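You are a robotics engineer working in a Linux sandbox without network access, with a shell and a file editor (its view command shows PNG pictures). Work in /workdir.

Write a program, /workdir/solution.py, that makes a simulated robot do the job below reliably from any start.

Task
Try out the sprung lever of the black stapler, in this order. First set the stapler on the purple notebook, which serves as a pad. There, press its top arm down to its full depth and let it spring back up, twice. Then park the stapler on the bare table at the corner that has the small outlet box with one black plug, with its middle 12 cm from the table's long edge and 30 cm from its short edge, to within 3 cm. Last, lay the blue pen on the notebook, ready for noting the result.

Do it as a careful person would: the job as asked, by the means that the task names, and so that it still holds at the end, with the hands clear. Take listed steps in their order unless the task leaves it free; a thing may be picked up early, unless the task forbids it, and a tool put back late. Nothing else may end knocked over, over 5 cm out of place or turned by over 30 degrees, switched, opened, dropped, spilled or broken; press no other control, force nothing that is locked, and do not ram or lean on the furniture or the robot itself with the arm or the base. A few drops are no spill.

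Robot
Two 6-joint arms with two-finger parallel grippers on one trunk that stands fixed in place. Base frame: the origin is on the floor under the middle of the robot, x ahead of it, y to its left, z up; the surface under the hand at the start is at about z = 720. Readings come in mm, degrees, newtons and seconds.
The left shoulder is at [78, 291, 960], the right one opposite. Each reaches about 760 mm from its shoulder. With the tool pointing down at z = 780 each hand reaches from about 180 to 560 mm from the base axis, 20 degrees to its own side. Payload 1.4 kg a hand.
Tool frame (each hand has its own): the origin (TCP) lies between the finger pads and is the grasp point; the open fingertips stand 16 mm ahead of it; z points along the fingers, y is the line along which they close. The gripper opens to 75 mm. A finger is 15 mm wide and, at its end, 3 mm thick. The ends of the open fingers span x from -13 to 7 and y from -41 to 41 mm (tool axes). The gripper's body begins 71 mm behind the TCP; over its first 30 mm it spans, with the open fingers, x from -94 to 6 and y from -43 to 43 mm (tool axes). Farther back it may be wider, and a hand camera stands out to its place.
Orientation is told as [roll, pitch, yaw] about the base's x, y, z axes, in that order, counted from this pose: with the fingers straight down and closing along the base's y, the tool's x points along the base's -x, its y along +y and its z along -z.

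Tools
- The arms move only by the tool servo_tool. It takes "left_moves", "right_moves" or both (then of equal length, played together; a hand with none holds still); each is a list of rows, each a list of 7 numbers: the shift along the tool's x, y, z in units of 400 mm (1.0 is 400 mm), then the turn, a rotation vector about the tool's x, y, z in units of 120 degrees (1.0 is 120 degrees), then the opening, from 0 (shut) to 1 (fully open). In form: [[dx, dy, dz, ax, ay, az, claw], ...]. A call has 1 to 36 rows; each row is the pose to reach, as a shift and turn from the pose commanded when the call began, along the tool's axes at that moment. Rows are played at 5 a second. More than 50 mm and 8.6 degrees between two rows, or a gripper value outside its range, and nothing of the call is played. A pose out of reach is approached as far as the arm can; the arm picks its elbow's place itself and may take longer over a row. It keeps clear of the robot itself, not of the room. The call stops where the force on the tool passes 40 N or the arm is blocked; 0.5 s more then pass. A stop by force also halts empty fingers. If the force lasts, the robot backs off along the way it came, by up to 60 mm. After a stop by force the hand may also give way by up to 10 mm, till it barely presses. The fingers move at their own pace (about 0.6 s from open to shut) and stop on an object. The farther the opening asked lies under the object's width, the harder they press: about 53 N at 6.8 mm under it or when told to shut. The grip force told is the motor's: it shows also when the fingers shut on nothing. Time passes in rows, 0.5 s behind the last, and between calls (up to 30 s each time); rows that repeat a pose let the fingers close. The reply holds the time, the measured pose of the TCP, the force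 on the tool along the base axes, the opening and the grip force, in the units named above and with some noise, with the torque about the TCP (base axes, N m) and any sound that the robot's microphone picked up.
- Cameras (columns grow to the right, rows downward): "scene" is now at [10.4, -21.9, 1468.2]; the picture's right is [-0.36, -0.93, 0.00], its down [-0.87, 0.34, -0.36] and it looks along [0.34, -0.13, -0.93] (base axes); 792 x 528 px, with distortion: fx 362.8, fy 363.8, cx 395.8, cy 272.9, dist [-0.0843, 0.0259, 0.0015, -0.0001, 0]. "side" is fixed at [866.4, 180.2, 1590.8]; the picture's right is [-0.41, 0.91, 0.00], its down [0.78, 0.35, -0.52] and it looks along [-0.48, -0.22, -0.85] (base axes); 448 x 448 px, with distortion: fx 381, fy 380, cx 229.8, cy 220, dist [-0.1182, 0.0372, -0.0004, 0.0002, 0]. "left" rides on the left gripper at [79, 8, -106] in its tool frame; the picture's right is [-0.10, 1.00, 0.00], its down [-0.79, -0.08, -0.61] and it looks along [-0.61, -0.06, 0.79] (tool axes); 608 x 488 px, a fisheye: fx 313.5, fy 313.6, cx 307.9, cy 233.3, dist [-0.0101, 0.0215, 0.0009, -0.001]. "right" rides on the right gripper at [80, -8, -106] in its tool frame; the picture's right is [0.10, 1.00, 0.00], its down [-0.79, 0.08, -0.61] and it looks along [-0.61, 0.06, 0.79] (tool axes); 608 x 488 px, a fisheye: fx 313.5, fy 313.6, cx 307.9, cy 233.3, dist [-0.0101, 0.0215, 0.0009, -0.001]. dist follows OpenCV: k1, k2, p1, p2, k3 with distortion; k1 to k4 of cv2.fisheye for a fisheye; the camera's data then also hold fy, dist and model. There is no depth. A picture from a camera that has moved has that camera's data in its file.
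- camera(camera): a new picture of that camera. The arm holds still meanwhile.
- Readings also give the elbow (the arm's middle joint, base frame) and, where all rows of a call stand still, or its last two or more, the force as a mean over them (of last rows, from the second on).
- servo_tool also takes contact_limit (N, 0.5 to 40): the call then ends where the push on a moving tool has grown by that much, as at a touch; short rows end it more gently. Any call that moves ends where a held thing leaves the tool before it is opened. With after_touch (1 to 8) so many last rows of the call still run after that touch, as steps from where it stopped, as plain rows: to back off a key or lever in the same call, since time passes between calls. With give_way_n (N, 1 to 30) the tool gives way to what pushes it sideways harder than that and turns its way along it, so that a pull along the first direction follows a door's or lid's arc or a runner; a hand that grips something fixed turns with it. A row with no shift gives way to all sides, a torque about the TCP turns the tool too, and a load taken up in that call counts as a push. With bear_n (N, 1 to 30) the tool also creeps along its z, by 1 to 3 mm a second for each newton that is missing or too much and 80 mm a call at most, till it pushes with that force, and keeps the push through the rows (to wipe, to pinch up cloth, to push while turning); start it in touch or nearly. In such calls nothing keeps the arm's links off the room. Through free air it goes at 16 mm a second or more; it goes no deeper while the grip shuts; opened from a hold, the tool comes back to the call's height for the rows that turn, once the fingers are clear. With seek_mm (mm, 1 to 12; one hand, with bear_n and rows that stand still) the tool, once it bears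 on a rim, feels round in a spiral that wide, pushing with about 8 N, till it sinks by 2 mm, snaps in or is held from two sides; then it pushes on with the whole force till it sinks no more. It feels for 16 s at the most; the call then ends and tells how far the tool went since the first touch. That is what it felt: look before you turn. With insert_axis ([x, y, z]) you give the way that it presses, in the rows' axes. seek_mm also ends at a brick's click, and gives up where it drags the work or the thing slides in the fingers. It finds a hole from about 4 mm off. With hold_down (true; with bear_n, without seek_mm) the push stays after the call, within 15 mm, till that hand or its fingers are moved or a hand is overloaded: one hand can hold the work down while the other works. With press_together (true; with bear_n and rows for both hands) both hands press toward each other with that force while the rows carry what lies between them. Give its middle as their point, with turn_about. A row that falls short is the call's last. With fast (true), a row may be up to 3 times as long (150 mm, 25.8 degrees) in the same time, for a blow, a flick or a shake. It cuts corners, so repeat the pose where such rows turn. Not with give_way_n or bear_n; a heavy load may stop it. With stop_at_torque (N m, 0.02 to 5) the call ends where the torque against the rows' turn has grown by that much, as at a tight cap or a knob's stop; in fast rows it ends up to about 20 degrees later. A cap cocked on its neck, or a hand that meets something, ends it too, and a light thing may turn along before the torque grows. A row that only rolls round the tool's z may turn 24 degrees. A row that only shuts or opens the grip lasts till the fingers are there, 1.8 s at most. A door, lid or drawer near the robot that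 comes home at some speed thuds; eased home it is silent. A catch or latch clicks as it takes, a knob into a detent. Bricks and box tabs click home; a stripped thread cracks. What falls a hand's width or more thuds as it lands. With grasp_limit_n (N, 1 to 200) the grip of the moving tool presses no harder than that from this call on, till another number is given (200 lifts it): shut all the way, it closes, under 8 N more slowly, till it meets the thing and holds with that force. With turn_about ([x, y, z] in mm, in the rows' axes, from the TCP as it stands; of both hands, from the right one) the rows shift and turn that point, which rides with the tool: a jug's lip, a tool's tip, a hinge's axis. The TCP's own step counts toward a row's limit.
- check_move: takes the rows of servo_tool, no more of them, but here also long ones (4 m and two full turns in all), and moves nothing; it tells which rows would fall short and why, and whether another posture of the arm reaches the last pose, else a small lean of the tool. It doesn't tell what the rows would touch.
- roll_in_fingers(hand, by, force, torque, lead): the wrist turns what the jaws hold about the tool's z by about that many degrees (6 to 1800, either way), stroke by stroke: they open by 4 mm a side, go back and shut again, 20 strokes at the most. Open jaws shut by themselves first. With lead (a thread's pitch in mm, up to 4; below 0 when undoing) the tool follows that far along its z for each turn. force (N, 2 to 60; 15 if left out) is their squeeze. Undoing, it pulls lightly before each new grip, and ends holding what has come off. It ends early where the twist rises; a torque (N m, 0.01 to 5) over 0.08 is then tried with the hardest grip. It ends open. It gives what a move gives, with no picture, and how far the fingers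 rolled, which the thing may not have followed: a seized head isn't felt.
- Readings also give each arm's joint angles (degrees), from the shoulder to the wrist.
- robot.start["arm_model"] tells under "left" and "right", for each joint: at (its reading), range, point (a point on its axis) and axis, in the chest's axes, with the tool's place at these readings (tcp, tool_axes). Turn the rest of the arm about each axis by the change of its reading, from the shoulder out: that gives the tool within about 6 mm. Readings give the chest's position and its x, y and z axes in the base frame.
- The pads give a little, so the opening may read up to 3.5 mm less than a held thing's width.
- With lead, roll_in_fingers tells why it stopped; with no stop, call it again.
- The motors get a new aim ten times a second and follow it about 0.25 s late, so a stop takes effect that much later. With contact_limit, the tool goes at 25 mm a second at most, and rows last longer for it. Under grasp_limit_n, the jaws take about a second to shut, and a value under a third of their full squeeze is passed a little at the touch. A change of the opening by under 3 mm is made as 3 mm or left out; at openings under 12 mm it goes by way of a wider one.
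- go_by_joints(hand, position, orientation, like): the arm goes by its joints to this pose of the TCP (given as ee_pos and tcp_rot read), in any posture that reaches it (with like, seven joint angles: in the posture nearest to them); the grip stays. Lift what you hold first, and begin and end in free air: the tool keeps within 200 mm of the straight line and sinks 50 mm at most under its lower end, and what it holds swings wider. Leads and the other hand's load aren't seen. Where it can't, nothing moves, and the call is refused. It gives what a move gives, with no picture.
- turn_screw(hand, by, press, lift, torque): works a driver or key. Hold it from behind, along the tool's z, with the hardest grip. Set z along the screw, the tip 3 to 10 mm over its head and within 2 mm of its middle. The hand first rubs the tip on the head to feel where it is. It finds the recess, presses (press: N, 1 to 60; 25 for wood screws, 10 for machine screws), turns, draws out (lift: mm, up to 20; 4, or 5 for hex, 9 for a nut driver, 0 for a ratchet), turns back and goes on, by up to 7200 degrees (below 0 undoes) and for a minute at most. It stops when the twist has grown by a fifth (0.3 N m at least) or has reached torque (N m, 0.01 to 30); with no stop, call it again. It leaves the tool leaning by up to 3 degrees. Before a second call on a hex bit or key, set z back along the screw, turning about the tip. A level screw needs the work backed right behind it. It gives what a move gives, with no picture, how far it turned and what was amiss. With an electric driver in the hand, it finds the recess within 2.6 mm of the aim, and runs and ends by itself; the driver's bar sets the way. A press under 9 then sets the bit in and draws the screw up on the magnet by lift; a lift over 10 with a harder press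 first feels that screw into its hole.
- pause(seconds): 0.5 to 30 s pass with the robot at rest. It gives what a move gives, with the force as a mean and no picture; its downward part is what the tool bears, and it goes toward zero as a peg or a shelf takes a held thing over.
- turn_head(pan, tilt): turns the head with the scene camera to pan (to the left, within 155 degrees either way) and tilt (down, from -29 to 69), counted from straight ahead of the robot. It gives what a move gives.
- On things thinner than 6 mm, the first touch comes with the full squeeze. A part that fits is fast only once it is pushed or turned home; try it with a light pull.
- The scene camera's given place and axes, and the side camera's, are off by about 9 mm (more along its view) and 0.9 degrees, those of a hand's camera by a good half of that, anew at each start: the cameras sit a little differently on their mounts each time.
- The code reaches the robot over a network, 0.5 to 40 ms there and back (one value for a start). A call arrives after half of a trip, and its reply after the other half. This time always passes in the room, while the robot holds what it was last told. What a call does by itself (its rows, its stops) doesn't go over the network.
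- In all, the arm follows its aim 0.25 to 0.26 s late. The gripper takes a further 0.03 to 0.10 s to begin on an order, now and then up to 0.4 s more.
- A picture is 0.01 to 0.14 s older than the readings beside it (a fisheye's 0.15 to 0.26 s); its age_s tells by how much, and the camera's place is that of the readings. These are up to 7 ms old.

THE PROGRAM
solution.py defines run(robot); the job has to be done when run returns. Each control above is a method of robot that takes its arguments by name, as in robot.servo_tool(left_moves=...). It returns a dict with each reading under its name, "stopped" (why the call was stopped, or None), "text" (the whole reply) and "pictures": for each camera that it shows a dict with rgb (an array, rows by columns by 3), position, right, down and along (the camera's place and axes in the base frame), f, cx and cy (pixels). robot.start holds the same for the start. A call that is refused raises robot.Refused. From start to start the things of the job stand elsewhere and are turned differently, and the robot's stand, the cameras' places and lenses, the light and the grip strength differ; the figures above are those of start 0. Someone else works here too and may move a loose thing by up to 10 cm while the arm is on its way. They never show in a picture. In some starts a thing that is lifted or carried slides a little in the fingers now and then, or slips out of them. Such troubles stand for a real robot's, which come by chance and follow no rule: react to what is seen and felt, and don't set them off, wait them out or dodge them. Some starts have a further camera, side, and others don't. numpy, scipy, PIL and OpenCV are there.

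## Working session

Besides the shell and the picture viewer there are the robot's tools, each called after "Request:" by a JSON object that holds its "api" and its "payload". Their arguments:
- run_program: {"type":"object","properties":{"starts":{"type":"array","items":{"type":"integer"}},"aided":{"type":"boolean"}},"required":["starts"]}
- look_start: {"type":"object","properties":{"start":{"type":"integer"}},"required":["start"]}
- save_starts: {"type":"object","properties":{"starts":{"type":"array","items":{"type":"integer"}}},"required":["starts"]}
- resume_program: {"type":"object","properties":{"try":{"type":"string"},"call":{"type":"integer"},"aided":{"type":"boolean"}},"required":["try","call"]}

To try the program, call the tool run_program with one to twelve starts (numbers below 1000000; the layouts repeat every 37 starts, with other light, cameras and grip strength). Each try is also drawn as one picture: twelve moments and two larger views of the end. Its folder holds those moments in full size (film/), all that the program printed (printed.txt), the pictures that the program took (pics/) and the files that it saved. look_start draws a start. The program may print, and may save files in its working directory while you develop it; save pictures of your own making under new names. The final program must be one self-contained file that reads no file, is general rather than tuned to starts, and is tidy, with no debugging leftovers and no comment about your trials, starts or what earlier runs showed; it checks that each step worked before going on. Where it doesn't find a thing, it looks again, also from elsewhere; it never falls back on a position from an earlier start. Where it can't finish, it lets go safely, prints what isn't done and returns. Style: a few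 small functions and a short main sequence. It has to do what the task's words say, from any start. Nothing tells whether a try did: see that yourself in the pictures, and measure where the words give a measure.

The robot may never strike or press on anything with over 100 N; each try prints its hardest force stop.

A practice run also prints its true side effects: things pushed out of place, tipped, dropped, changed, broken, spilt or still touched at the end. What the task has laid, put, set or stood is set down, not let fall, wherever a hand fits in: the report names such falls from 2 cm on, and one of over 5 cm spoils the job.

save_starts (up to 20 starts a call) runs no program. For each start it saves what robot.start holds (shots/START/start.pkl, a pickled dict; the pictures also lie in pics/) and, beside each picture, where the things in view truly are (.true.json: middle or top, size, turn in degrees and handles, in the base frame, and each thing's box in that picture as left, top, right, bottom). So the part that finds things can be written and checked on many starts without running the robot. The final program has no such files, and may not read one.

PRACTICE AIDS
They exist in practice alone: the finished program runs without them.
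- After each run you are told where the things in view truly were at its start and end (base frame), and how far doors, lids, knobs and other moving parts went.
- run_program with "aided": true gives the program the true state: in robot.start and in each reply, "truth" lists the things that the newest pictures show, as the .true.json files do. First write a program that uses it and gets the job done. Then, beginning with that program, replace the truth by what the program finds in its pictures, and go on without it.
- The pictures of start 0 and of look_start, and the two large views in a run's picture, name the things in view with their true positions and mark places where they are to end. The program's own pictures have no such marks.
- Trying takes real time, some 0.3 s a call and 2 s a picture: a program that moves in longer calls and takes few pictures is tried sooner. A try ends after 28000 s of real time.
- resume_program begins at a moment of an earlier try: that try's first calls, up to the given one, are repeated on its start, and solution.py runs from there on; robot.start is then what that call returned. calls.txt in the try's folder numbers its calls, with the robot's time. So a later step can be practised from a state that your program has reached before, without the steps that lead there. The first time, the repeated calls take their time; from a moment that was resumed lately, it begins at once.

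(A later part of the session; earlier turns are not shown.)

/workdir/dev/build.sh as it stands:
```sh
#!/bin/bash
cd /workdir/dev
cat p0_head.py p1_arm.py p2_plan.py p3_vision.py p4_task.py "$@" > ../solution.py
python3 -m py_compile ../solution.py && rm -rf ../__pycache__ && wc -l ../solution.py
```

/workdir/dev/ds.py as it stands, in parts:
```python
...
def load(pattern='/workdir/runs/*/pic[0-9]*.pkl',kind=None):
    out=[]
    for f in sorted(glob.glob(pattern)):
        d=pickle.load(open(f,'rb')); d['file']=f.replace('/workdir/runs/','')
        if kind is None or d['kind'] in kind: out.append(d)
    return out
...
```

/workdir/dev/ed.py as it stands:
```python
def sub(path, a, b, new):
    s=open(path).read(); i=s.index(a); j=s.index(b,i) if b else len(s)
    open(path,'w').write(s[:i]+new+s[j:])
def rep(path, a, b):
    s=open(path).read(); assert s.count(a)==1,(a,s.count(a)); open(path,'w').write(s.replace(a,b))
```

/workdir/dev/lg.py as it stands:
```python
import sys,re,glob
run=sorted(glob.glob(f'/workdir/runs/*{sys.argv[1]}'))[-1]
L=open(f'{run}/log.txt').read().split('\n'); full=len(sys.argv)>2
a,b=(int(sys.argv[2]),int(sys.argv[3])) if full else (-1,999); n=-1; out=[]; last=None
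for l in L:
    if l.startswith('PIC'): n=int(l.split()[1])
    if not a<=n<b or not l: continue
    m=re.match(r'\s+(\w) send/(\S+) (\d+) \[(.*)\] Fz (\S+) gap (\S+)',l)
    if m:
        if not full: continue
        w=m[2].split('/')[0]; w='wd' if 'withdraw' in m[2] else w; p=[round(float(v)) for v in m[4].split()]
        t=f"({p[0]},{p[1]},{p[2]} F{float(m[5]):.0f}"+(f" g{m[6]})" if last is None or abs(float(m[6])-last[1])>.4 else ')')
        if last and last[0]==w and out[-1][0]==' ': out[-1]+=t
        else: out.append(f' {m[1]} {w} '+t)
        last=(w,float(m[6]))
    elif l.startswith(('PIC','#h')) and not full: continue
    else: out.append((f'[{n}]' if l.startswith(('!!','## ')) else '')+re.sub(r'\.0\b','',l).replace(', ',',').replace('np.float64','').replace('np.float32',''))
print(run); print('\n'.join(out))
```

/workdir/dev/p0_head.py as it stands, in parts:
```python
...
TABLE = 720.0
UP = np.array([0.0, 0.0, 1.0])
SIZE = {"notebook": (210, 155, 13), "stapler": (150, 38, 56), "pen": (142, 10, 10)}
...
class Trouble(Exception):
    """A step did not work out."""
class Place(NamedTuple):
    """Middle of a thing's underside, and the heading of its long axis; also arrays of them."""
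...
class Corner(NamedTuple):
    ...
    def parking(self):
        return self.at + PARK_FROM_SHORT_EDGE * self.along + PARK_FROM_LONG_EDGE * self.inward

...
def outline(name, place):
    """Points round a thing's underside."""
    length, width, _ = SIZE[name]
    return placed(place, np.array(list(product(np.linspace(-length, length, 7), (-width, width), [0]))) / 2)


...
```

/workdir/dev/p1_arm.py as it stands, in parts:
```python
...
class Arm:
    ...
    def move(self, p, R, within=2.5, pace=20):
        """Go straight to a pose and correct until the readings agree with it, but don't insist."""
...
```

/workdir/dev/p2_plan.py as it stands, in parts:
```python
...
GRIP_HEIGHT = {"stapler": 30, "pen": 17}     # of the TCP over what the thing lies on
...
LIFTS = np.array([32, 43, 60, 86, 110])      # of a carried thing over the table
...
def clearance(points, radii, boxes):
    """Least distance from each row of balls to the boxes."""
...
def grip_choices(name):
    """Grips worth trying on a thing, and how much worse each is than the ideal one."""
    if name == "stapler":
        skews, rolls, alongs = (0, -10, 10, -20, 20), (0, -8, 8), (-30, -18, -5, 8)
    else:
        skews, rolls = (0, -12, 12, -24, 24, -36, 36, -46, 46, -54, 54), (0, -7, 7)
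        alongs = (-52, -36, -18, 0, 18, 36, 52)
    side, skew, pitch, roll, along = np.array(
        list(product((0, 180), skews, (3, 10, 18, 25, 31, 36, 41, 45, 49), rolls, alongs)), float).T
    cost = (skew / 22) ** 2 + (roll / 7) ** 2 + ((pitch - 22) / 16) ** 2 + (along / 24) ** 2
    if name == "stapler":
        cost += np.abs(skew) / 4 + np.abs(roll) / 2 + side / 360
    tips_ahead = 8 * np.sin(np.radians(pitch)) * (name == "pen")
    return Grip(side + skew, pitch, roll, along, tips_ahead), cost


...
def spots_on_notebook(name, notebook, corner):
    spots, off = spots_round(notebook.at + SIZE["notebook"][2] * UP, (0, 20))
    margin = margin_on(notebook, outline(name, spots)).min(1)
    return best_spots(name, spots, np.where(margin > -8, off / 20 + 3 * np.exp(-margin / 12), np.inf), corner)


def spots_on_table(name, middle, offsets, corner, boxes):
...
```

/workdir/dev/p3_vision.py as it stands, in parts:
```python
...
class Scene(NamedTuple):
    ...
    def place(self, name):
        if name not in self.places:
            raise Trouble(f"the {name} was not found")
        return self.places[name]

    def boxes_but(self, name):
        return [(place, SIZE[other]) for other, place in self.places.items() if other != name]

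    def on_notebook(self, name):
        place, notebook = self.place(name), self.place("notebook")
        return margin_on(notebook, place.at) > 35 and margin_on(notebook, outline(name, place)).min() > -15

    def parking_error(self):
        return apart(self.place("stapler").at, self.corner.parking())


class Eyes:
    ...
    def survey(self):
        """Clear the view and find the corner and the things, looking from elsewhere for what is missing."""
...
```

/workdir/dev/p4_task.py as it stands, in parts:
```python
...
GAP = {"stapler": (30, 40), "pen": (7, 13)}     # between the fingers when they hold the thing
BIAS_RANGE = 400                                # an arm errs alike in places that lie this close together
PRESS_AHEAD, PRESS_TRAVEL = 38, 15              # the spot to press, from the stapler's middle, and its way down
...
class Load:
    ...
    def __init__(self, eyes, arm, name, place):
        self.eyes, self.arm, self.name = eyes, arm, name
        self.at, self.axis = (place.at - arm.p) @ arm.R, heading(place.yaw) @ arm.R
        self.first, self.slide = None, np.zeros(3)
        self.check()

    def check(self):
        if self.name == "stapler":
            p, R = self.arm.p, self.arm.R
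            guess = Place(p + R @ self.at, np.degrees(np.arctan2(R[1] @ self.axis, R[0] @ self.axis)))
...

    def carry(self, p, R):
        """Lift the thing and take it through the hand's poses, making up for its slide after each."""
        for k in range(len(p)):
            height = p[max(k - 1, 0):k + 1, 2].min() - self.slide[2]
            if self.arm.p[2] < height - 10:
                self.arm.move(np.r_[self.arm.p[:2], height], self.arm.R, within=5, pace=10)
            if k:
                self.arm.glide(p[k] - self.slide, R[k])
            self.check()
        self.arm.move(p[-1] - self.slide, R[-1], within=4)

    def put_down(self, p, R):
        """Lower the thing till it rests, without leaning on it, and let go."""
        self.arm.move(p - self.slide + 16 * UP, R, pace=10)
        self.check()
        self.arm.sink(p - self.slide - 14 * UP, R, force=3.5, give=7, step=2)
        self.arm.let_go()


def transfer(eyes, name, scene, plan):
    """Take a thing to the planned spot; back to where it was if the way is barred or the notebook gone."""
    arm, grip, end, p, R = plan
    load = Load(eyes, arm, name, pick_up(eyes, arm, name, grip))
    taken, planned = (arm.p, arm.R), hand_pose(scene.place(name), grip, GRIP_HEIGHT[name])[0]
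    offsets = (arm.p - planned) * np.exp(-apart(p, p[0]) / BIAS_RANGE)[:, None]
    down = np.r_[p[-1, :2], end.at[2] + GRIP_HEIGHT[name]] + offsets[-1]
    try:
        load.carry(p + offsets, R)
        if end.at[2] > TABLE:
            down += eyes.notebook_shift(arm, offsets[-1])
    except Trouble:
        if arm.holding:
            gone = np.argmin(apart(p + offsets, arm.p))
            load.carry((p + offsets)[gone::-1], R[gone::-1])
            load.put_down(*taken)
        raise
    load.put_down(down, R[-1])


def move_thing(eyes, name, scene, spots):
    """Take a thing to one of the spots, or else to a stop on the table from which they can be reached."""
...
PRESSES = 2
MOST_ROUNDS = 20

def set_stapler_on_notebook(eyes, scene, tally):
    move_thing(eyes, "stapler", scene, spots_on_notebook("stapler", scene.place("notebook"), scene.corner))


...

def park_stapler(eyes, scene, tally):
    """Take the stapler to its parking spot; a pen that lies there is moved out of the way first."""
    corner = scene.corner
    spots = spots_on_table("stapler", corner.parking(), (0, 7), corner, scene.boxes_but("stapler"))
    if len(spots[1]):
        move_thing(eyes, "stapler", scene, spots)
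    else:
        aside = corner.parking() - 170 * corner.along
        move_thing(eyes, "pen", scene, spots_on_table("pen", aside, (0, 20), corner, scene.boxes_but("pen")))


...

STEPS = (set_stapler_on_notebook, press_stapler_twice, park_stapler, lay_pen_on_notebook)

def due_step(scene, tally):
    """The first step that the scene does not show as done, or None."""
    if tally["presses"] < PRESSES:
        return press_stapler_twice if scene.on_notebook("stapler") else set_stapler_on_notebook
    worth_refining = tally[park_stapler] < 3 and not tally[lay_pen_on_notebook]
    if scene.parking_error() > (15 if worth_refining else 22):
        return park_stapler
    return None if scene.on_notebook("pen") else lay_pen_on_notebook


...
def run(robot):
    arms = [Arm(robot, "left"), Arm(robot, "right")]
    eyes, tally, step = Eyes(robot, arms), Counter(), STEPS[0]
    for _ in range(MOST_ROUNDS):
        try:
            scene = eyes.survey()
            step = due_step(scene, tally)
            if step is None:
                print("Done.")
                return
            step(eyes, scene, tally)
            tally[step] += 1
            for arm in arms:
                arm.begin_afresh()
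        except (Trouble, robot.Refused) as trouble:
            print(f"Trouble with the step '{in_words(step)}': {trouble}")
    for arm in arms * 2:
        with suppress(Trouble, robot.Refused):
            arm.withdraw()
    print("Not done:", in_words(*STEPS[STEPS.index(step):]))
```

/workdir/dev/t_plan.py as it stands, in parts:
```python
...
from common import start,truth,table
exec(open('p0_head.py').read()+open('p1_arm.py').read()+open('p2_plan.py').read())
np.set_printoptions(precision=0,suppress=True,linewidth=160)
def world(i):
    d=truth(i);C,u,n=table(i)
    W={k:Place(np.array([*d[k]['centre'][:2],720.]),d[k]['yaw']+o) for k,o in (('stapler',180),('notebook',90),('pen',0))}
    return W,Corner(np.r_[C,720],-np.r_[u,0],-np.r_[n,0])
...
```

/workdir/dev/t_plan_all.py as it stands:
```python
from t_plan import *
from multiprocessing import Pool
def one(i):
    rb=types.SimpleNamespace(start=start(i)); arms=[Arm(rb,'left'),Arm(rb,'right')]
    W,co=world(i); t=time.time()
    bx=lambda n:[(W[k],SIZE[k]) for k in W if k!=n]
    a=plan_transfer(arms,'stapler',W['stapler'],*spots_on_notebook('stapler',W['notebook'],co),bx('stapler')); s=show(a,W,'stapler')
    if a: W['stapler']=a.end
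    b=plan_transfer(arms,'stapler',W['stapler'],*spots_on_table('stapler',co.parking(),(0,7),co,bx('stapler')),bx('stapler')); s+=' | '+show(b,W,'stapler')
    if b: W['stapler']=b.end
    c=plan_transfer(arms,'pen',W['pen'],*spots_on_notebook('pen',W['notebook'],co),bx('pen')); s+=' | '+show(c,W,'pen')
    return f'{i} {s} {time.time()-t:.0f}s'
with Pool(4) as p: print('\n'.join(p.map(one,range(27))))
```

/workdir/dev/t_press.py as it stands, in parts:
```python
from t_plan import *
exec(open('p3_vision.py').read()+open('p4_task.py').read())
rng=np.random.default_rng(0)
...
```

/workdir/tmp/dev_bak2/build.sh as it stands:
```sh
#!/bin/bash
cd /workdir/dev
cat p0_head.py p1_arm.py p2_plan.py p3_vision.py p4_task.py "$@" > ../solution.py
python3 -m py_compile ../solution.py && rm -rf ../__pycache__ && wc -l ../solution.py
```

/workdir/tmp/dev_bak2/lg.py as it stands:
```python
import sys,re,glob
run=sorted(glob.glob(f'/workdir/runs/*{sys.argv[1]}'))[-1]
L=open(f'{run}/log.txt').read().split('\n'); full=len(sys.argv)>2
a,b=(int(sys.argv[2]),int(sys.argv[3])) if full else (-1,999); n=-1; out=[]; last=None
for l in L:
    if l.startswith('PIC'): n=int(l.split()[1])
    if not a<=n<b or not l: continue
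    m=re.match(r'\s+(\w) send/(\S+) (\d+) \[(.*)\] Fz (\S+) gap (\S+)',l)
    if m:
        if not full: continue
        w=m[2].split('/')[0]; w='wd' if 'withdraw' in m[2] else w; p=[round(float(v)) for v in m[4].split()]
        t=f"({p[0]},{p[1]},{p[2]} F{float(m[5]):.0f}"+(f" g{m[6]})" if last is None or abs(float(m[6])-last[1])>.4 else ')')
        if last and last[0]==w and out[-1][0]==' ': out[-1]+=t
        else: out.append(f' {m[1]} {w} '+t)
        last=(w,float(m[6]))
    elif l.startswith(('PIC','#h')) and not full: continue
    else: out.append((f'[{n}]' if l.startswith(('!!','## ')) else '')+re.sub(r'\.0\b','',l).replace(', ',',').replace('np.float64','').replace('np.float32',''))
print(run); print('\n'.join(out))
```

```bash
cd /workdir/dev; python3 - <<'E'
import pickle,numpy as np,cv2
from PIL import Image
g=lambda n:pickle.load(open(f'/workdir/runs/026_start86/v{n:03d}.pkl','rb'))['cam']['rgb']
z=lambda n:cv2.resize(g(n)[130:260,400:562],(608,488),interpolation=cv2.INTER_CUBIC)
a=[z(42),z(45),g(46),g(48),g(55),z(49)]
Image.fromarray(np.vstack([np.hstack(a[:3]),np.hstack(a[3:])])).resize((1368,732)).save('/workdir/tmp/a.png')
E
```

```text
(no output)
```

View /workdir/tmp/a.png

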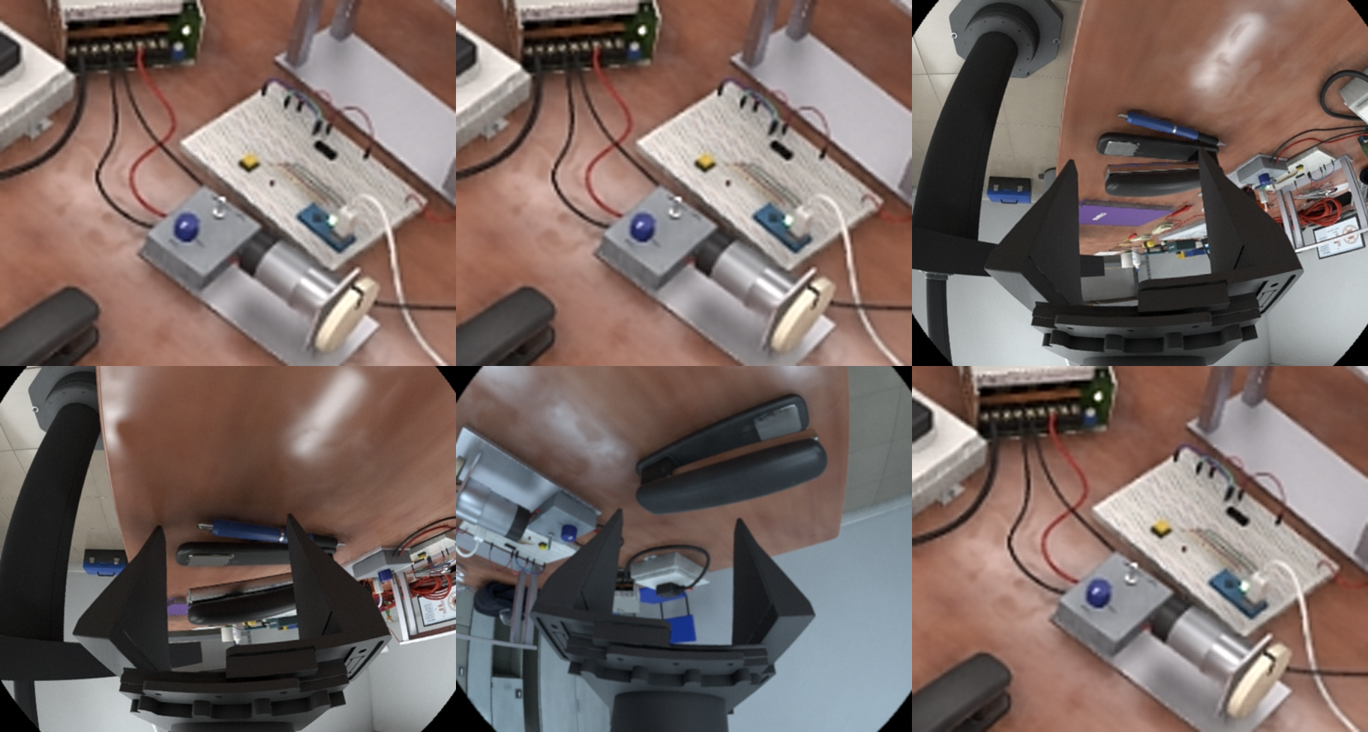

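```bash
cd /workdir/dev; python3 lg.py 026_start81 9 23 | grep -v '^PIC' | cut -c1-260 | sed -n '1,7p;28,60p'; python3 lg.py 026_start79 9 24 | grep -E 'slide|sink' | cut -c1-260
```

```text
/workdir/runs/026_start81
#h fit stapler (553,-51,759 y42)->(550,-50,759 y42) s21205 c0.66 [-0.8  2.1  1.4]
 r carry (529,-76,790 F-0 g35.0)
#h fit stapler (533,-73,758 y42)->(536,-68,758 y42) s17986 c0.74 [ -2.4   1.4 -29.2]
# slide [  6.4   5.2 -30.1]
 r move (526,-79,814 F-4)
 r carry (498,-106,816 F-4)
 r carry (356,-260,832 F-4)
#h fit stapler (359,-256,800 y57)->(360,-249,800 y57) s16370 c0.74 [ -1.6   1.8 -35.5]
# slide [  5.4   7.8 -36.5]
 r carry (336,-281,831 F-3)
#h fit stapler (339,-277,799 y58)->(341,-269,799 y58) s16331 c0.75 [  0.5   0.6 -38.5]
# slide [  5.1   7.7 -40.1]
 r carry (316,-302,837 F-4)
#h fit stapler (319,-298,805 y60)->(320,-290,805 y60) s15778 c0.71 [  0.3   0.5 -38.3]
# slide [  4.8   7.6 -39.8]
[20]!! send it slipped out of the fingers
 r carry (300,-326,839 F-1 g0.0)
 r wd (293,-532,996 F2 g75.0)
# survey notebook(306,-316,720 y39)[0.74] stapler(314,-296,733 y64)[0.83,0.3] pen(626,91,720 y114)[0.57,0.26] park [516.7 -36.2] bias [0. 0.] [-8.7  5.1] perr 330
[21]## STEP press_stapler_twice presses 0
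# press right [0,10,0,0,0]
 r swing (296,-340,867 F0)
 r move (281,-341,829 F-0)
# fit stapler (305,-291,733 y64)->(310,-305,733 y60) s7587 c0.82 [-0.8  2.5 -0.4]
# fit stapler (305,-291,733 y-116)->(309,-309,733 y-120) s7228 c0.79 [-3.4  2.7  0.8]
 r move (310,-305,824 F0)
# slide [  7.6   7.1 -15. ]
# slide [  7.    6.9 -16.3]
# slide [  7.6   9.3 -18.9]
# slide [  7.2   9.6 -18.8]
# slide [  5.8  10.3 -19.2]
# slide [  6.1  10.9 -21.1]
# slide [  5.4  12.  -21.5]
# slide [  4.7  12.5 -23.6]
# slide [  4.1  13.  -24.2]
# slide [  3.9  13.7 -27.1]
# slide [  4.2  13.5 -27. ]
# slide [  4.1  15.  -32.4]
 r sink (254,-285,806 F3)(255,-284,805 F4)(255,-284,803 F4)(256,-283,801 F5)(256,-281,799 F3)(256,-281,797 F5)(257,-280,795 F5)(256,-280,795 F8)(257,-280,794 F9)
```

```bash
cd /workdir/dev; python3 - <<'E'
from ed import *
p='p2_plan.py'
rep(p,'''    side, skew, pitch, roll, along = np.array(
        list(product((0, 180), skews, (3, 10, 18, 25, 31, 36, 41, 45, 49), rolls, alongs)), float).T
''','''    grips = np.array(list(product((0, 180), skews, (3, 10, 18, 25, 31, 36, 41, 45, 49), rolls, alongs)), float)
    both_fingers_meet = np.abs(grips[:, 4]) + np.abs(grips[:, 1]) / 2 < SIZE[name][0] / 2 - 6
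    side, skew, pitch, roll, along = grips[both_fingers_meet].T
''')
p='p3_vision.py'
rep(p,'''    def on_notebook(self, name):''','''    def gap_to_pen(self, place, size):
        """Room between the pen and a box; plenty if the pen was not found."""
        return clearance(outline("pen", self.places["pen"]), 0, [(place, size)]) if "pen" in self.places else np.inf

    def on_notebook(self, name):''')
p='p4_task.py'
rep(p,'''BIAS_RANGE = 400 ''','''SAFE_SLIDE = 20                                 # any farther, and the stapler hangs by its upper edge
BIAS_RANGE = 400 ''')
rep(p,'''    def carry(self, p, R):
        """Lift the thing and take it through the hand's poses, making up for its slide after each."""
''','''    def carry(self, p, R, rests=()):
        """Take the thing through the hand's poses, making up for its slide; at `rests` it can be set down."""
''')
rep(p,'''            self.check()
        self.arm.move(p[-1]''','''            self.check()
            if k in rests and self.slide[2] < -SAFE_SLIDE:
                self.put_down(p[k] - LIFTS[0] * UP, R[k])
                raise Trouble(f"the {self.name} slid in the fingers and was set down to be gripped anew")
        self.arm.move(p[-1]''')
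rep(p,'''    try:
        load.carry(p + offsets, R)
''','''    over_bare_table = np.flatnonzero(p[:-3, 2] < TABLE + GRIP_HEIGHT[name] + LIFTS[0] + 1)
    try:
        load.carry(p + offsets, R, over_bare_table)
''')
sub(p,'def park_stapler(','STEPS = (','''def move_pen_aside(eyes, scene):
    corner = scene.corner
    aside = corner.parking() - 170 * corner.along
    move_thing(eyes, "pen", scene, spots_on_table("pen", aside, (0, 20, 40), corner, scene.boxes_but("pen")))


def park_stapler(eyes, scene, tally):
    """Take the stapler to its parking spot; a pen that lies there is moved out of the way first."""
    corner, boxes = scene.corner, scene.boxes_but("stapler")
    if scene.gap_to_pen(Place(corner.parking(), 0.0), (0, 0, 0)) < (55 if tally["setbacks"] < 3 else 110):
        move_pen_aside(eyes, scene)
    else:
        move_thing(eyes, "stapler", scene, spots_on_table("stapler", corner.parking(), (0, 7), corner, boxes))


def lay_pen_on_notebook(eyes, scene, tally):
    """Lay the pen down; if the stapler hems it in, free it instead, after which the stapler is parked anew."""
    if scene.gap_to_pen(scene.place("stapler"), SIZE["stapler"]) < (15 if tally["setbacks"] < 3 else 70):
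        set_stapler_on_notebook(eyes, scene, tally)
        move_pen_aside(eyes, eyes.survey())
    else:
        move_thing(eyes, "pen", scene, spots_on_notebook("pen", scene.place("notebook"), scene.corner))


''')
rep(p,'''    worth_refining = tally[park_stapler] < 3 and not tally[lay_pen_on_notebook]
    if scene.parking_error() > (15 if worth_refining else 22):
        return park_stapler
    return None if scene.on_notebook("pen") else lay_pen_on_notebook
''','''    pen_laid = "pen" in scene.places and scene.on_notebook("pen")
    if scene.parking_error() > (22 if pen_laid or tally[park_stapler] > 3 else 15):
        return park_stapler
    return None if pen_laid else lay_pen_on_notebook
''')
rep(p,'''            tally[step] += 1
''','''            tally[step] += 1
            tally["setbacks"] = 0
''')
rep(p,'''        except (Trouble, robot.Refused) as trouble:
''','''        except (Trouble, robot.Refused) as trouble:
            tally["setbacks"] += 1
''')
rep(p,"MOST_ROUNDS = 20","MOST_ROUNDS = 24")
E
grep -n "room > 8" p2_plan.py; cat > t_gaps.py <<'E'
from t_plan import *
for i in range(27):
    W,co=world(i)
    print(i,int(clearance(outline('pen',W['pen']),0,[(Place(co.parking(),0.),(0,0,0))])),end='; ')
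E
python3 t_gaps.py
```

```text
183:    return best_spots(name, spots, np.where(room > 8, cost, np.inf), corner)
0 136; 1 184; 2 108; 3 104; 4 229; 5 157; 6 175; 7 147; 8 135; 9 105; 10 182; 11 193; 12 100; 13 249; 14 136; 15 90; 16 93; 17 167; 18 198; 19 100; 20 128; 21 160; 22 231; 23 194; 24 149; 25 124; 26 102; 
```

```bash
cd /workdir/dev; sed -i 's/np.where(room > 8, cost, np.inf)/np.where(room > 22, cost, np.inf)/' p2_plan.py; OMP_NUM_THREADS=1 python3 t_plan_all.py | grep -E 'NONE|^(2|3|9|12|15|16|19|23|26) '; ./build.sh debug.py
```

```text
2 r 0,18,0,8,0 e75 y48 l43 m74 | r 10,18,0,8,0 e149 y48 l43 m52 | l 180,36,0,36,4 e82 y108 l86 m66 5s
3 r 0,41,0,-5,0 e63 y96 l43 m63 | l 180,31,0,8,0 e98 y168 l43 m79 | l 168,36,0,0,4 e67 y168 l86 m66 7s
9 r 0,31,0,-18,0 e69 y72 l43 m68 | l 180,31,0,8,0 e78 y-156 l43 m65 | l 0,25,0,0,3 e87 y-84 l86 m79 8s
11 r 0,18,0,8,0 e64 y12 l43 m62 | NONE | l 180,45,0,52,5 e52 y108 l110 m52 4s
12 r 0,18,0,8,0 e91 y96 l43 m89 | l 180,41,0,8,0 e64 y132 l43 m63 | l 0,36,0,-18,4 e86 y-60 l86 m65 8s
15 r 0,25,0,8,0 e76 y48 l43 m74 | l 180,31,0,-5,0 e72 y132 l43 m70 | l -36,41,0,18,5 e56 y-108 l86 m55 7s
16 r 0,25,0,-5,0 e77 y108 l43 m75 | l 180,31,0,-5,0 e88 y132 l43 m84 | l 156,31,0,0,4 e69 y108 l86 m68 8s
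19 r 0,18,0,-5,0 e84 y96 l43 m83 | l 180,41,0,8,0 e65 y144 l43 m64 | l 24,41,0,0,5 e63 y-84 l86 m62 8s
23 r 0,31,0,-5,0 e69 y96 l43 m67 | l 180,31,0,8,0 e77 y96 l43 m69 | l 54,49,7,0,6 e50 y-84 l86 m51 6s
26 r 0,18,0,8,0 e83 y60 l43 m81 | l 180,31,0,8,0 e70 y120 l43 m68 | l 168,31,0,0,4 e73 y72 l86 m72 6s
1180 ../solution.py
```

Request:
{"api": "run_program", "payload": {"starts": [86,81,79,82]}}

```text
start 86: the program ran to its end; ended at 326 s after 246 calls; force stops 0; side effects: none; picture: runs/027_start86/film.png
truly, at the start (base frame, mm): stapler middle [424.0, -41.0, 736.0], turned -135.0 degrees; notebook middle [325.0, -252.0, 726.0], turned 33.0 degrees; stapler arm middle [423.0, -42.0, 761.0], turned to -0.0 degrees (shut 0.0, open 9.0); table front edge top [131.0, -428.0, 720.0], turned -135.0 degrees; pen middle [564.0, 66.0, 725.0], turned -46.0 degrees; printed wheel middle [545.0, -264.0, 760.0], turned to 0.0 degrees (shut 0.0, open 360.0); test probe middle [456.0, -328.0, 726.0], turned -135.0 degrees; motor test rig middle [595.0, -214.0, 751.0], turned -135.0 degrees; speed knob middle [630.0, -160.0, 752.0], turned to 0.0 degrees (shut 0.0, open 270.0); USB cable middle [554.0, -383.0, 735.0]; USB plug middle [637.0, -279.0, 752.0], turned -141.0 degrees; black meter lead middle [657.0, -247.0, 732.0]; long link middle [337.0, -507.0, 728.0], turned -127.0 degrees; red meter lead middle [406.0, -498.0, 726.0]; meter dial middle [597.0, -450.0, 755.0], turned to 0.0 degrees (shut 0.0, open 270.0); link wire middle [692.0, -253.0, 731.0], turned -141.0 degrees
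truly, at the end (base frame, mm): stapler middle [511.0, -34.0, 736.0], turned -44.0 degrees; notebook middle [325.0, -253.0, 726.0], turned 33.0 degrees; stapler arm middle [512.0, -35.0, 761.0], turned to -0.0 degrees (shut 0.0, open 9.0); table front edge top [131.0, -428.0, 720.0], turned -135.0 degrees; pen middle [317.0, -248.0, 738.0], turned -47.0 degrees; long link middle [337.0, -507.0, 728.0], turned -127.0 degrees; insulated screwdriver middle [185.0, -584.0, 726.0], turned 135.0 degrees; short link middle [210.0, -622.0, 728.0], turned -155.0 degrees; red meter lead middle [406.0, -498.0, 726.0]; space bar middle [464.0, -633.0, 739.0], slid to -0.0 (shut 0.0, open 2.0); laptop middle [458.0, -672.0, 729.0], turned -142.0 degrees; enter key middle [373.0, -748.0, 739.0], slid to -0.0 (shut 0.0, open 2.0); test probe middle [456.0, -328.0, 726.0], turned -135.0 degrees; circuit board middle [92.0, -714.0, 726.0], turned -130.0 degrees; laptop lid middle [550.0, -791.0, 847.0], turned to 112.1 degrees (shut 0.0, open 130.0); USB cable middle [554.0, -383.0, 735.0]
truly, parts that move: stapler arm turns from 0 (shut) to 9 (open) degrees: -0 at the start, -0 to 9 on the way, -0 at the end; printed wheel turns from 0 (shut) to 360 (open) degrees: 0 at the start, 0 to 0 on the way, 0 at the end; speed knob turns from 0 (shut) to 270 (open) degrees: 0 at the start, 0 to 0 on the way, 0 at the end; meter dial turns from 0 (shut) to 270 (open) degrees: 0 at the start, 0 to 0 on the way, 0 at the end; space bar slides from 0 (shut) to 2 (open) mm: -0 at the start, -0 to -0 on the way, -0 at the end; enter key slides from 0 (shut) to 2 (open) mm: -0 at the start, -0 to -0 on the way, -0 at the end; laptop lid turns from 0 (shut) to 130 (open) degrees: 112.1 at the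 start, 112.1 to 112.1 on the way, 112.1 at the end; test button slides from 0 (shut) to 2 (open) mm: -0 at the start, -0 to -0 on the way, -0 at the end
Done.

start 81: the program ran to its end; ended at 380 s after 290 calls; force stops 0; side effects: none; picture: runs/027_start81/film.png
truly, at the start (base frame, mm): stapler middle [558.0, -59.0, 736.0], turned -135.0 degrees; notebook middle [304.0, -314.0, 726.0], turned -49.0 degrees; stapler arm middle [557.0, -60.0, 761.0], turned to -0.0 degrees (shut 0.0, open 9.0); table front edge top [131.0, -428.0, 720.0], turned -135.0 degrees; pen middle [623.0, 97.0, 725.0], turned 115.0 degrees; test probe middle [456.0, -328.0, 726.0], turned -135.0 degrees; printed wheel middle [545.0, -264.0, 760.0], turned to 0.0 degrees (shut 0.0, open 360.0); USB cable middle [554.0, -383.0, 735.0]; motor test rig middle [595.0, -214.0, 751.0], turned -135.0 degrees; long link middle [337.0, -507.0, 728.0], turned -127.0 degrees; red meter lead middle [406.0, -498.0, 726.0]; USB plug middle [637.0, -279.0, 752.0], turned -141.0 degrees; speed knob middle [630.0, -160.0, 752.0], turned to 0.0 degrees (shut 0.0, open 270.0); direction switch middle [646.0, -187.0, 756.0], turned to -0.0 degrees (shut -25.0, open 25.0); black meter lead middle [657.0, -247.0, 732.0]; meter dial middle [597.0, -450.0, 755.0], turned to 0.0 degrees (shut 0.0, open 270.0)
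truly, at the end (base frame, mm): stapler middle [509.0, -34.0, 736.0], turned -129.0 degrees; notebook middle [304.0, -314.0, 726.0], turned -49.0 degrees; stapler arm middle [508.0, -35.0, 761.0], turned to -0.0 degrees (shut 0.0, open 9.0); table front edge top [131.0, -428.0, 720.0], turned -135.0 degrees; pen middle [312.0, -308.0, 737.0], turned 108.0 degrees; long link middle [337.0, -507.0, 728.0], turned -127.0 degrees; insulated screwdriver middle [185.0, -584.0, 726.0], turned 135.0 degrees; red meter lead middle [406.0, -498.0, 726.0]; short link middle [210.0, -622.0, 728.0], turned -155.0 degrees; space bar middle [464.0, -633.0, 739.0], slid to -0.0 (shut 0.0, open 2.0); laptop middle [458.0, -672.0, 729.0], turned -142.0 degrees; enter key middle [373.0, -748.0, 739.0], slid to -0.0 (shut 0.0, open 2.0); test probe middle [456.0, -328.0, 726.0], turned -135.0 degrees; circuit board middle [92.0, -714.0, 726.0], turned -130.0 degrees; USB cable middle [554.0, -383.0, 735.0]; meter dial middle [597.0, -450.0, 755.0], turned to 0.0 degrees (shut 0.0, open 270.0)
truly, parts that move: stapler arm turns from 0 (shut) to 9 (open) degrees: -0 at the start, -0 to 9 on the way, -0 at the end; printed wheel turns from 0 (shut) to 360 (open) degrees: 0 at the start, 0 to 0 on the way, 0 at the end; speed knob turns from 0 (shut) to 270 (open) degrees: 0 at the start, 0 to 0 on the way, 0 at the end; direction switch turns from -25 (shut) to 25 (open) degrees: -0 at the start, -0 to -0 on the way, -0 at the end; meter dial turns from 0 (shut) to 270 (open) degrees: 0 at the start, 0 to 0 on the way, 0 at the end; space bar slides from 0 (shut) to 2 (open) mm: -0 at the start, -0 to -0 on the way, -0 at the end; enter key slides from 0 (shut) to 2 (open) mm: -0 at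 the start, -0 to -0 on the way, -0 at the end; test button slides from 0 (shut) to 2 (open) mm: -0 at the start, -0 to -0 on the way, -0 at the end
Done.

start 79: the program ran to its end; ended at 344 s after 262 calls; force stops 0; side effects: none; picture: runs/027_start79/film.png
truly, at the start (base frame, mm): stapler middle [499.0, -53.0, 736.0], turned -135.0 degrees; notebook middle [260.0, -278.0, 726.0], turned -47.0 degrees; stapler arm middle [498.0, -54.0, 761.0], turned to -0.0 degrees (shut 0.0, open 9.0); pen middle [569.0, 196.0, 725.0], turned -80.0 degrees; printed wheel middle [509.0, -229.0, 760.0], turned to 0.0 degrees (shut 0.0, open 360.0); test probe middle [420.0, -293.0, 726.0], turned -135.0 degrees; motor test rig middle [560.0, -178.0, 751.0], turned -135.0 degrees; USB cable middle [519.0, -347.0, 735.0]; USB plug middle [601.0, -244.0, 752.0], turned -141.0 degrees; speed knob middle [595.0, -125.0, 752.0], turned to 0.0 degrees (shut 0.0, open 270.0); black meter lead middle [622.0, -212.0, 732.0]; wire connector middle [672.0, -361.0, 881.0], turned -147.0 degrees; meter dial middle [562.0, -414.0, 755.0], turned to 0.0 degrees (shut 0.0, open 270.0); red meter lead middle [371.0, -463.0, 726.0]; long link middle [302.0, -472.0, 728.0], turned -127.0 degrees; breadboard middle [672.0, -226.0, 730.0], turned -141.0 degrees
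truly, at the end (base frame, mm): stapler middle [481.0, 2.0, 736.0], turned -95.0 degrees; notebook middle [260.0, -279.0, 726.0], turned -47.0 degrees; stapler arm middle [481.0, 1.0, 761.0], turned to -0.0 degrees (shut 0.0, open 9.0); table front edge top [95.0, -392.0, 720.0], turned -135.0 degrees; pen middle [256.0, -267.0, 738.0], turned -83.0 degrees; long link middle [302.0, -472.0, 728.0], turned -127.0 degrees; red meter lead middle [371.0, -463.0, 726.0]; insulated screwdriver middle [149.0, -549.0, 726.0], turned 135.0 degrees; short link middle [175.0, -587.0, 728.0], turned -155.0 degrees; space bar middle [429.0, -598.0, 739.0], slid to -0.0 (shut 0.0, open 2.0); laptop middle [423.0, -636.0, 729.0], turned -142.0 degrees; enter key middle [338.0, -713.0, 739.0], slid to -0.0 (shut 0.0, open 2.0); laptop lid middle [514.0, -756.0, 847.0], turned to 112.1 degrees (shut 0.0, open 130.0); test probe middle [420.0, -293.0, 726.0], turned -135.0 degrees; meter dial middle [562.0, -414.0, 755.0], turned to 0.0 degrees (shut 0.0, open 270.0); circuit board middle [57.0, -679.0, 726.0], turned -130.0 degrees
truly, parts that move: stapler arm turns from 0 (shut) to 9 (open) degrees: -0 at the start, -0 to 9 on the way, -0 at the end; printed wheel turns from 0 (shut) to 360 (open) degrees: 0 at the start, 0 to 0 on the way, 0 at the end; speed knob turns from 0 (shut) to 270 (open) degrees: 0 at the start, 0 to 0 on the way, 0 at the end; meter dial turns from 0 (shut) to 270 (open) degrees: 0 at the start, 0 to 0 on the way, 0 at the end; space bar slides from 0 (shut) to 2 (open) mm: -0 at the start, -0 to -0 on the way, -0 at the end; enter key slides from 0 (shut) to 2 (open) mm: -0 at the start, -0 to -0 on the way, -0 at the end; laptop lid turns from 0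 (shut) to 130 (open) degrees: 112.1 at the start, 112.1 to 112.1 on the way, 112.1 at the end; direction switch turns from -25 (shut) to 25 (open) degrees: -0 at the start, -0 to -0 on the way, -0 at the end
Done.

start 82: the program ran to its end; ended at 323 s after 246 calls; force stops 0; side effects: none; picture: runs/027_start82/film.png
truly, at the start (base frame, mm): stapler middle [499.0, 2.0, 736.0], turned -135.0 degrees; notebook middle [278.0, -180.0, 726.0], turned 60.0 degrees; stapler arm middle [498.0, 1.0, 761.0], turned to -0.0 degrees (shut 0.0, open 9.0); table front edge top [96.0, -392.0, 720.0], turned -135.0 degrees; pen middle [638.0, 134.0, 725.0], turned 39.0 degrees; printed wheel middle [509.0, -229.0, 760.0], turned to 0.0 degrees (shut 0.0, open 360.0); test probe middle [420.0, -293.0, 726.0], turned -135.0 degrees; motor test rig middle [560.0, -178.0, 751.0], turned -135.0 degrees; speed knob middle [595.0, -125.0, 752.0], turned to 0.0 degrees (shut 0.0, open 270.0); USB cable middle [519.0, -347.0, 735.0]; USB plug middle [601.0, -244.0, 752.0], turned -141.0 degrees; black meter lead middle [622.0, -212.0, 732.0]; long link middle [302.0, -472.0, 728.0], turned -127.0 degrees; red meter lead middle [371.0, -463.0, 726.0]; wire connector middle [672.0, -361.0, 881.0], turned -147.0 degrees; meter dial middle [562.0, -414.0, 755.0], turned to 0.0 degrees (shut 0.0, open 270.0)
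truly, at the end (base frame, mm): stapler middle [479.0, 4.0, 736.0], turned -74.0 degrees; notebook middle [278.0, -180.0, 726.0], turned 60.0 degrees; stapler arm middle [480.0, 3.0, 761.0], turned to -0.0 degrees (shut 0.0, open 9.0); table front edge top [96.0, -392.0, 720.0], turned -135.0 degrees; pen middle [280.0, -178.0, 737.0], turned -61.0 degrees; long link middle [302.0, -472.0, 728.0], turned -127.0 degrees; red meter lead middle [371.0, -463.0, 726.0]; short link middle [175.0, -587.0, 728.0], turned -155.0 degrees; insulated screwdriver middle [149.0, -549.0, 726.0], turned 135.0 degrees; space bar middle [429.0, -598.0, 739.0], slid to -0.0 (shut 0.0, open 2.0); laptop middle [423.0, -636.0, 729.0], turned -142.0 degrees; enter key middle [338.0, -713.0, 739.0], slid to -0.0 (shut 0.0, open 2.0); laptop lid middle [515.0, -756.0, 847.0], turned to 112.1 degrees (shut 0.0, open 130.0); test probe middle [420.0, -293.0, 726.0], turned -135.0 degrees; meter dial middle [562.0, -414.0, 755.0], turned to 0.0 degrees (shut 0.0, open 270.0); circuit board middle [57.0, -679.0, 726.0], turned -130.0 degrees
truly, parts that move: stapler arm turns from 0 (shut) to 9 (open) degrees: -0 at the start, -0 to 9 on the way, -0 at the end; printed wheel turns from 0 (shut) to 360 (open) degrees: 0 at the start, 0 to 0 on the way, 0 at the end; speed knob turns from 0 (shut) to 270 (open) degrees: 0 at the start, 0 to 0 on the way, 0 at the end; meter dial turns from 0 (shut) to 270 (open) degrees: 0 at the start, 0 to 0 on the way, 0 at the end; space bar slides from 0 (shut) to 2 (open) mm: -0 at the start, -0 to -0 on the way, -0 at the end; enter key slides from 0 (shut) to 2 (open) mm: -0 at the start, -0 to -0 on the way, -0 at the end; laptop lid turns from 0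 (shut) to 130 (open) degrees: 112.1 at the start, 112.1 to 112.1 on the way, 112.1 at the end; test button slides from 0 (shut) to 2 (open) mm: -0 at the start, -0 to -0 on the way, -0 at the end
Done.
```

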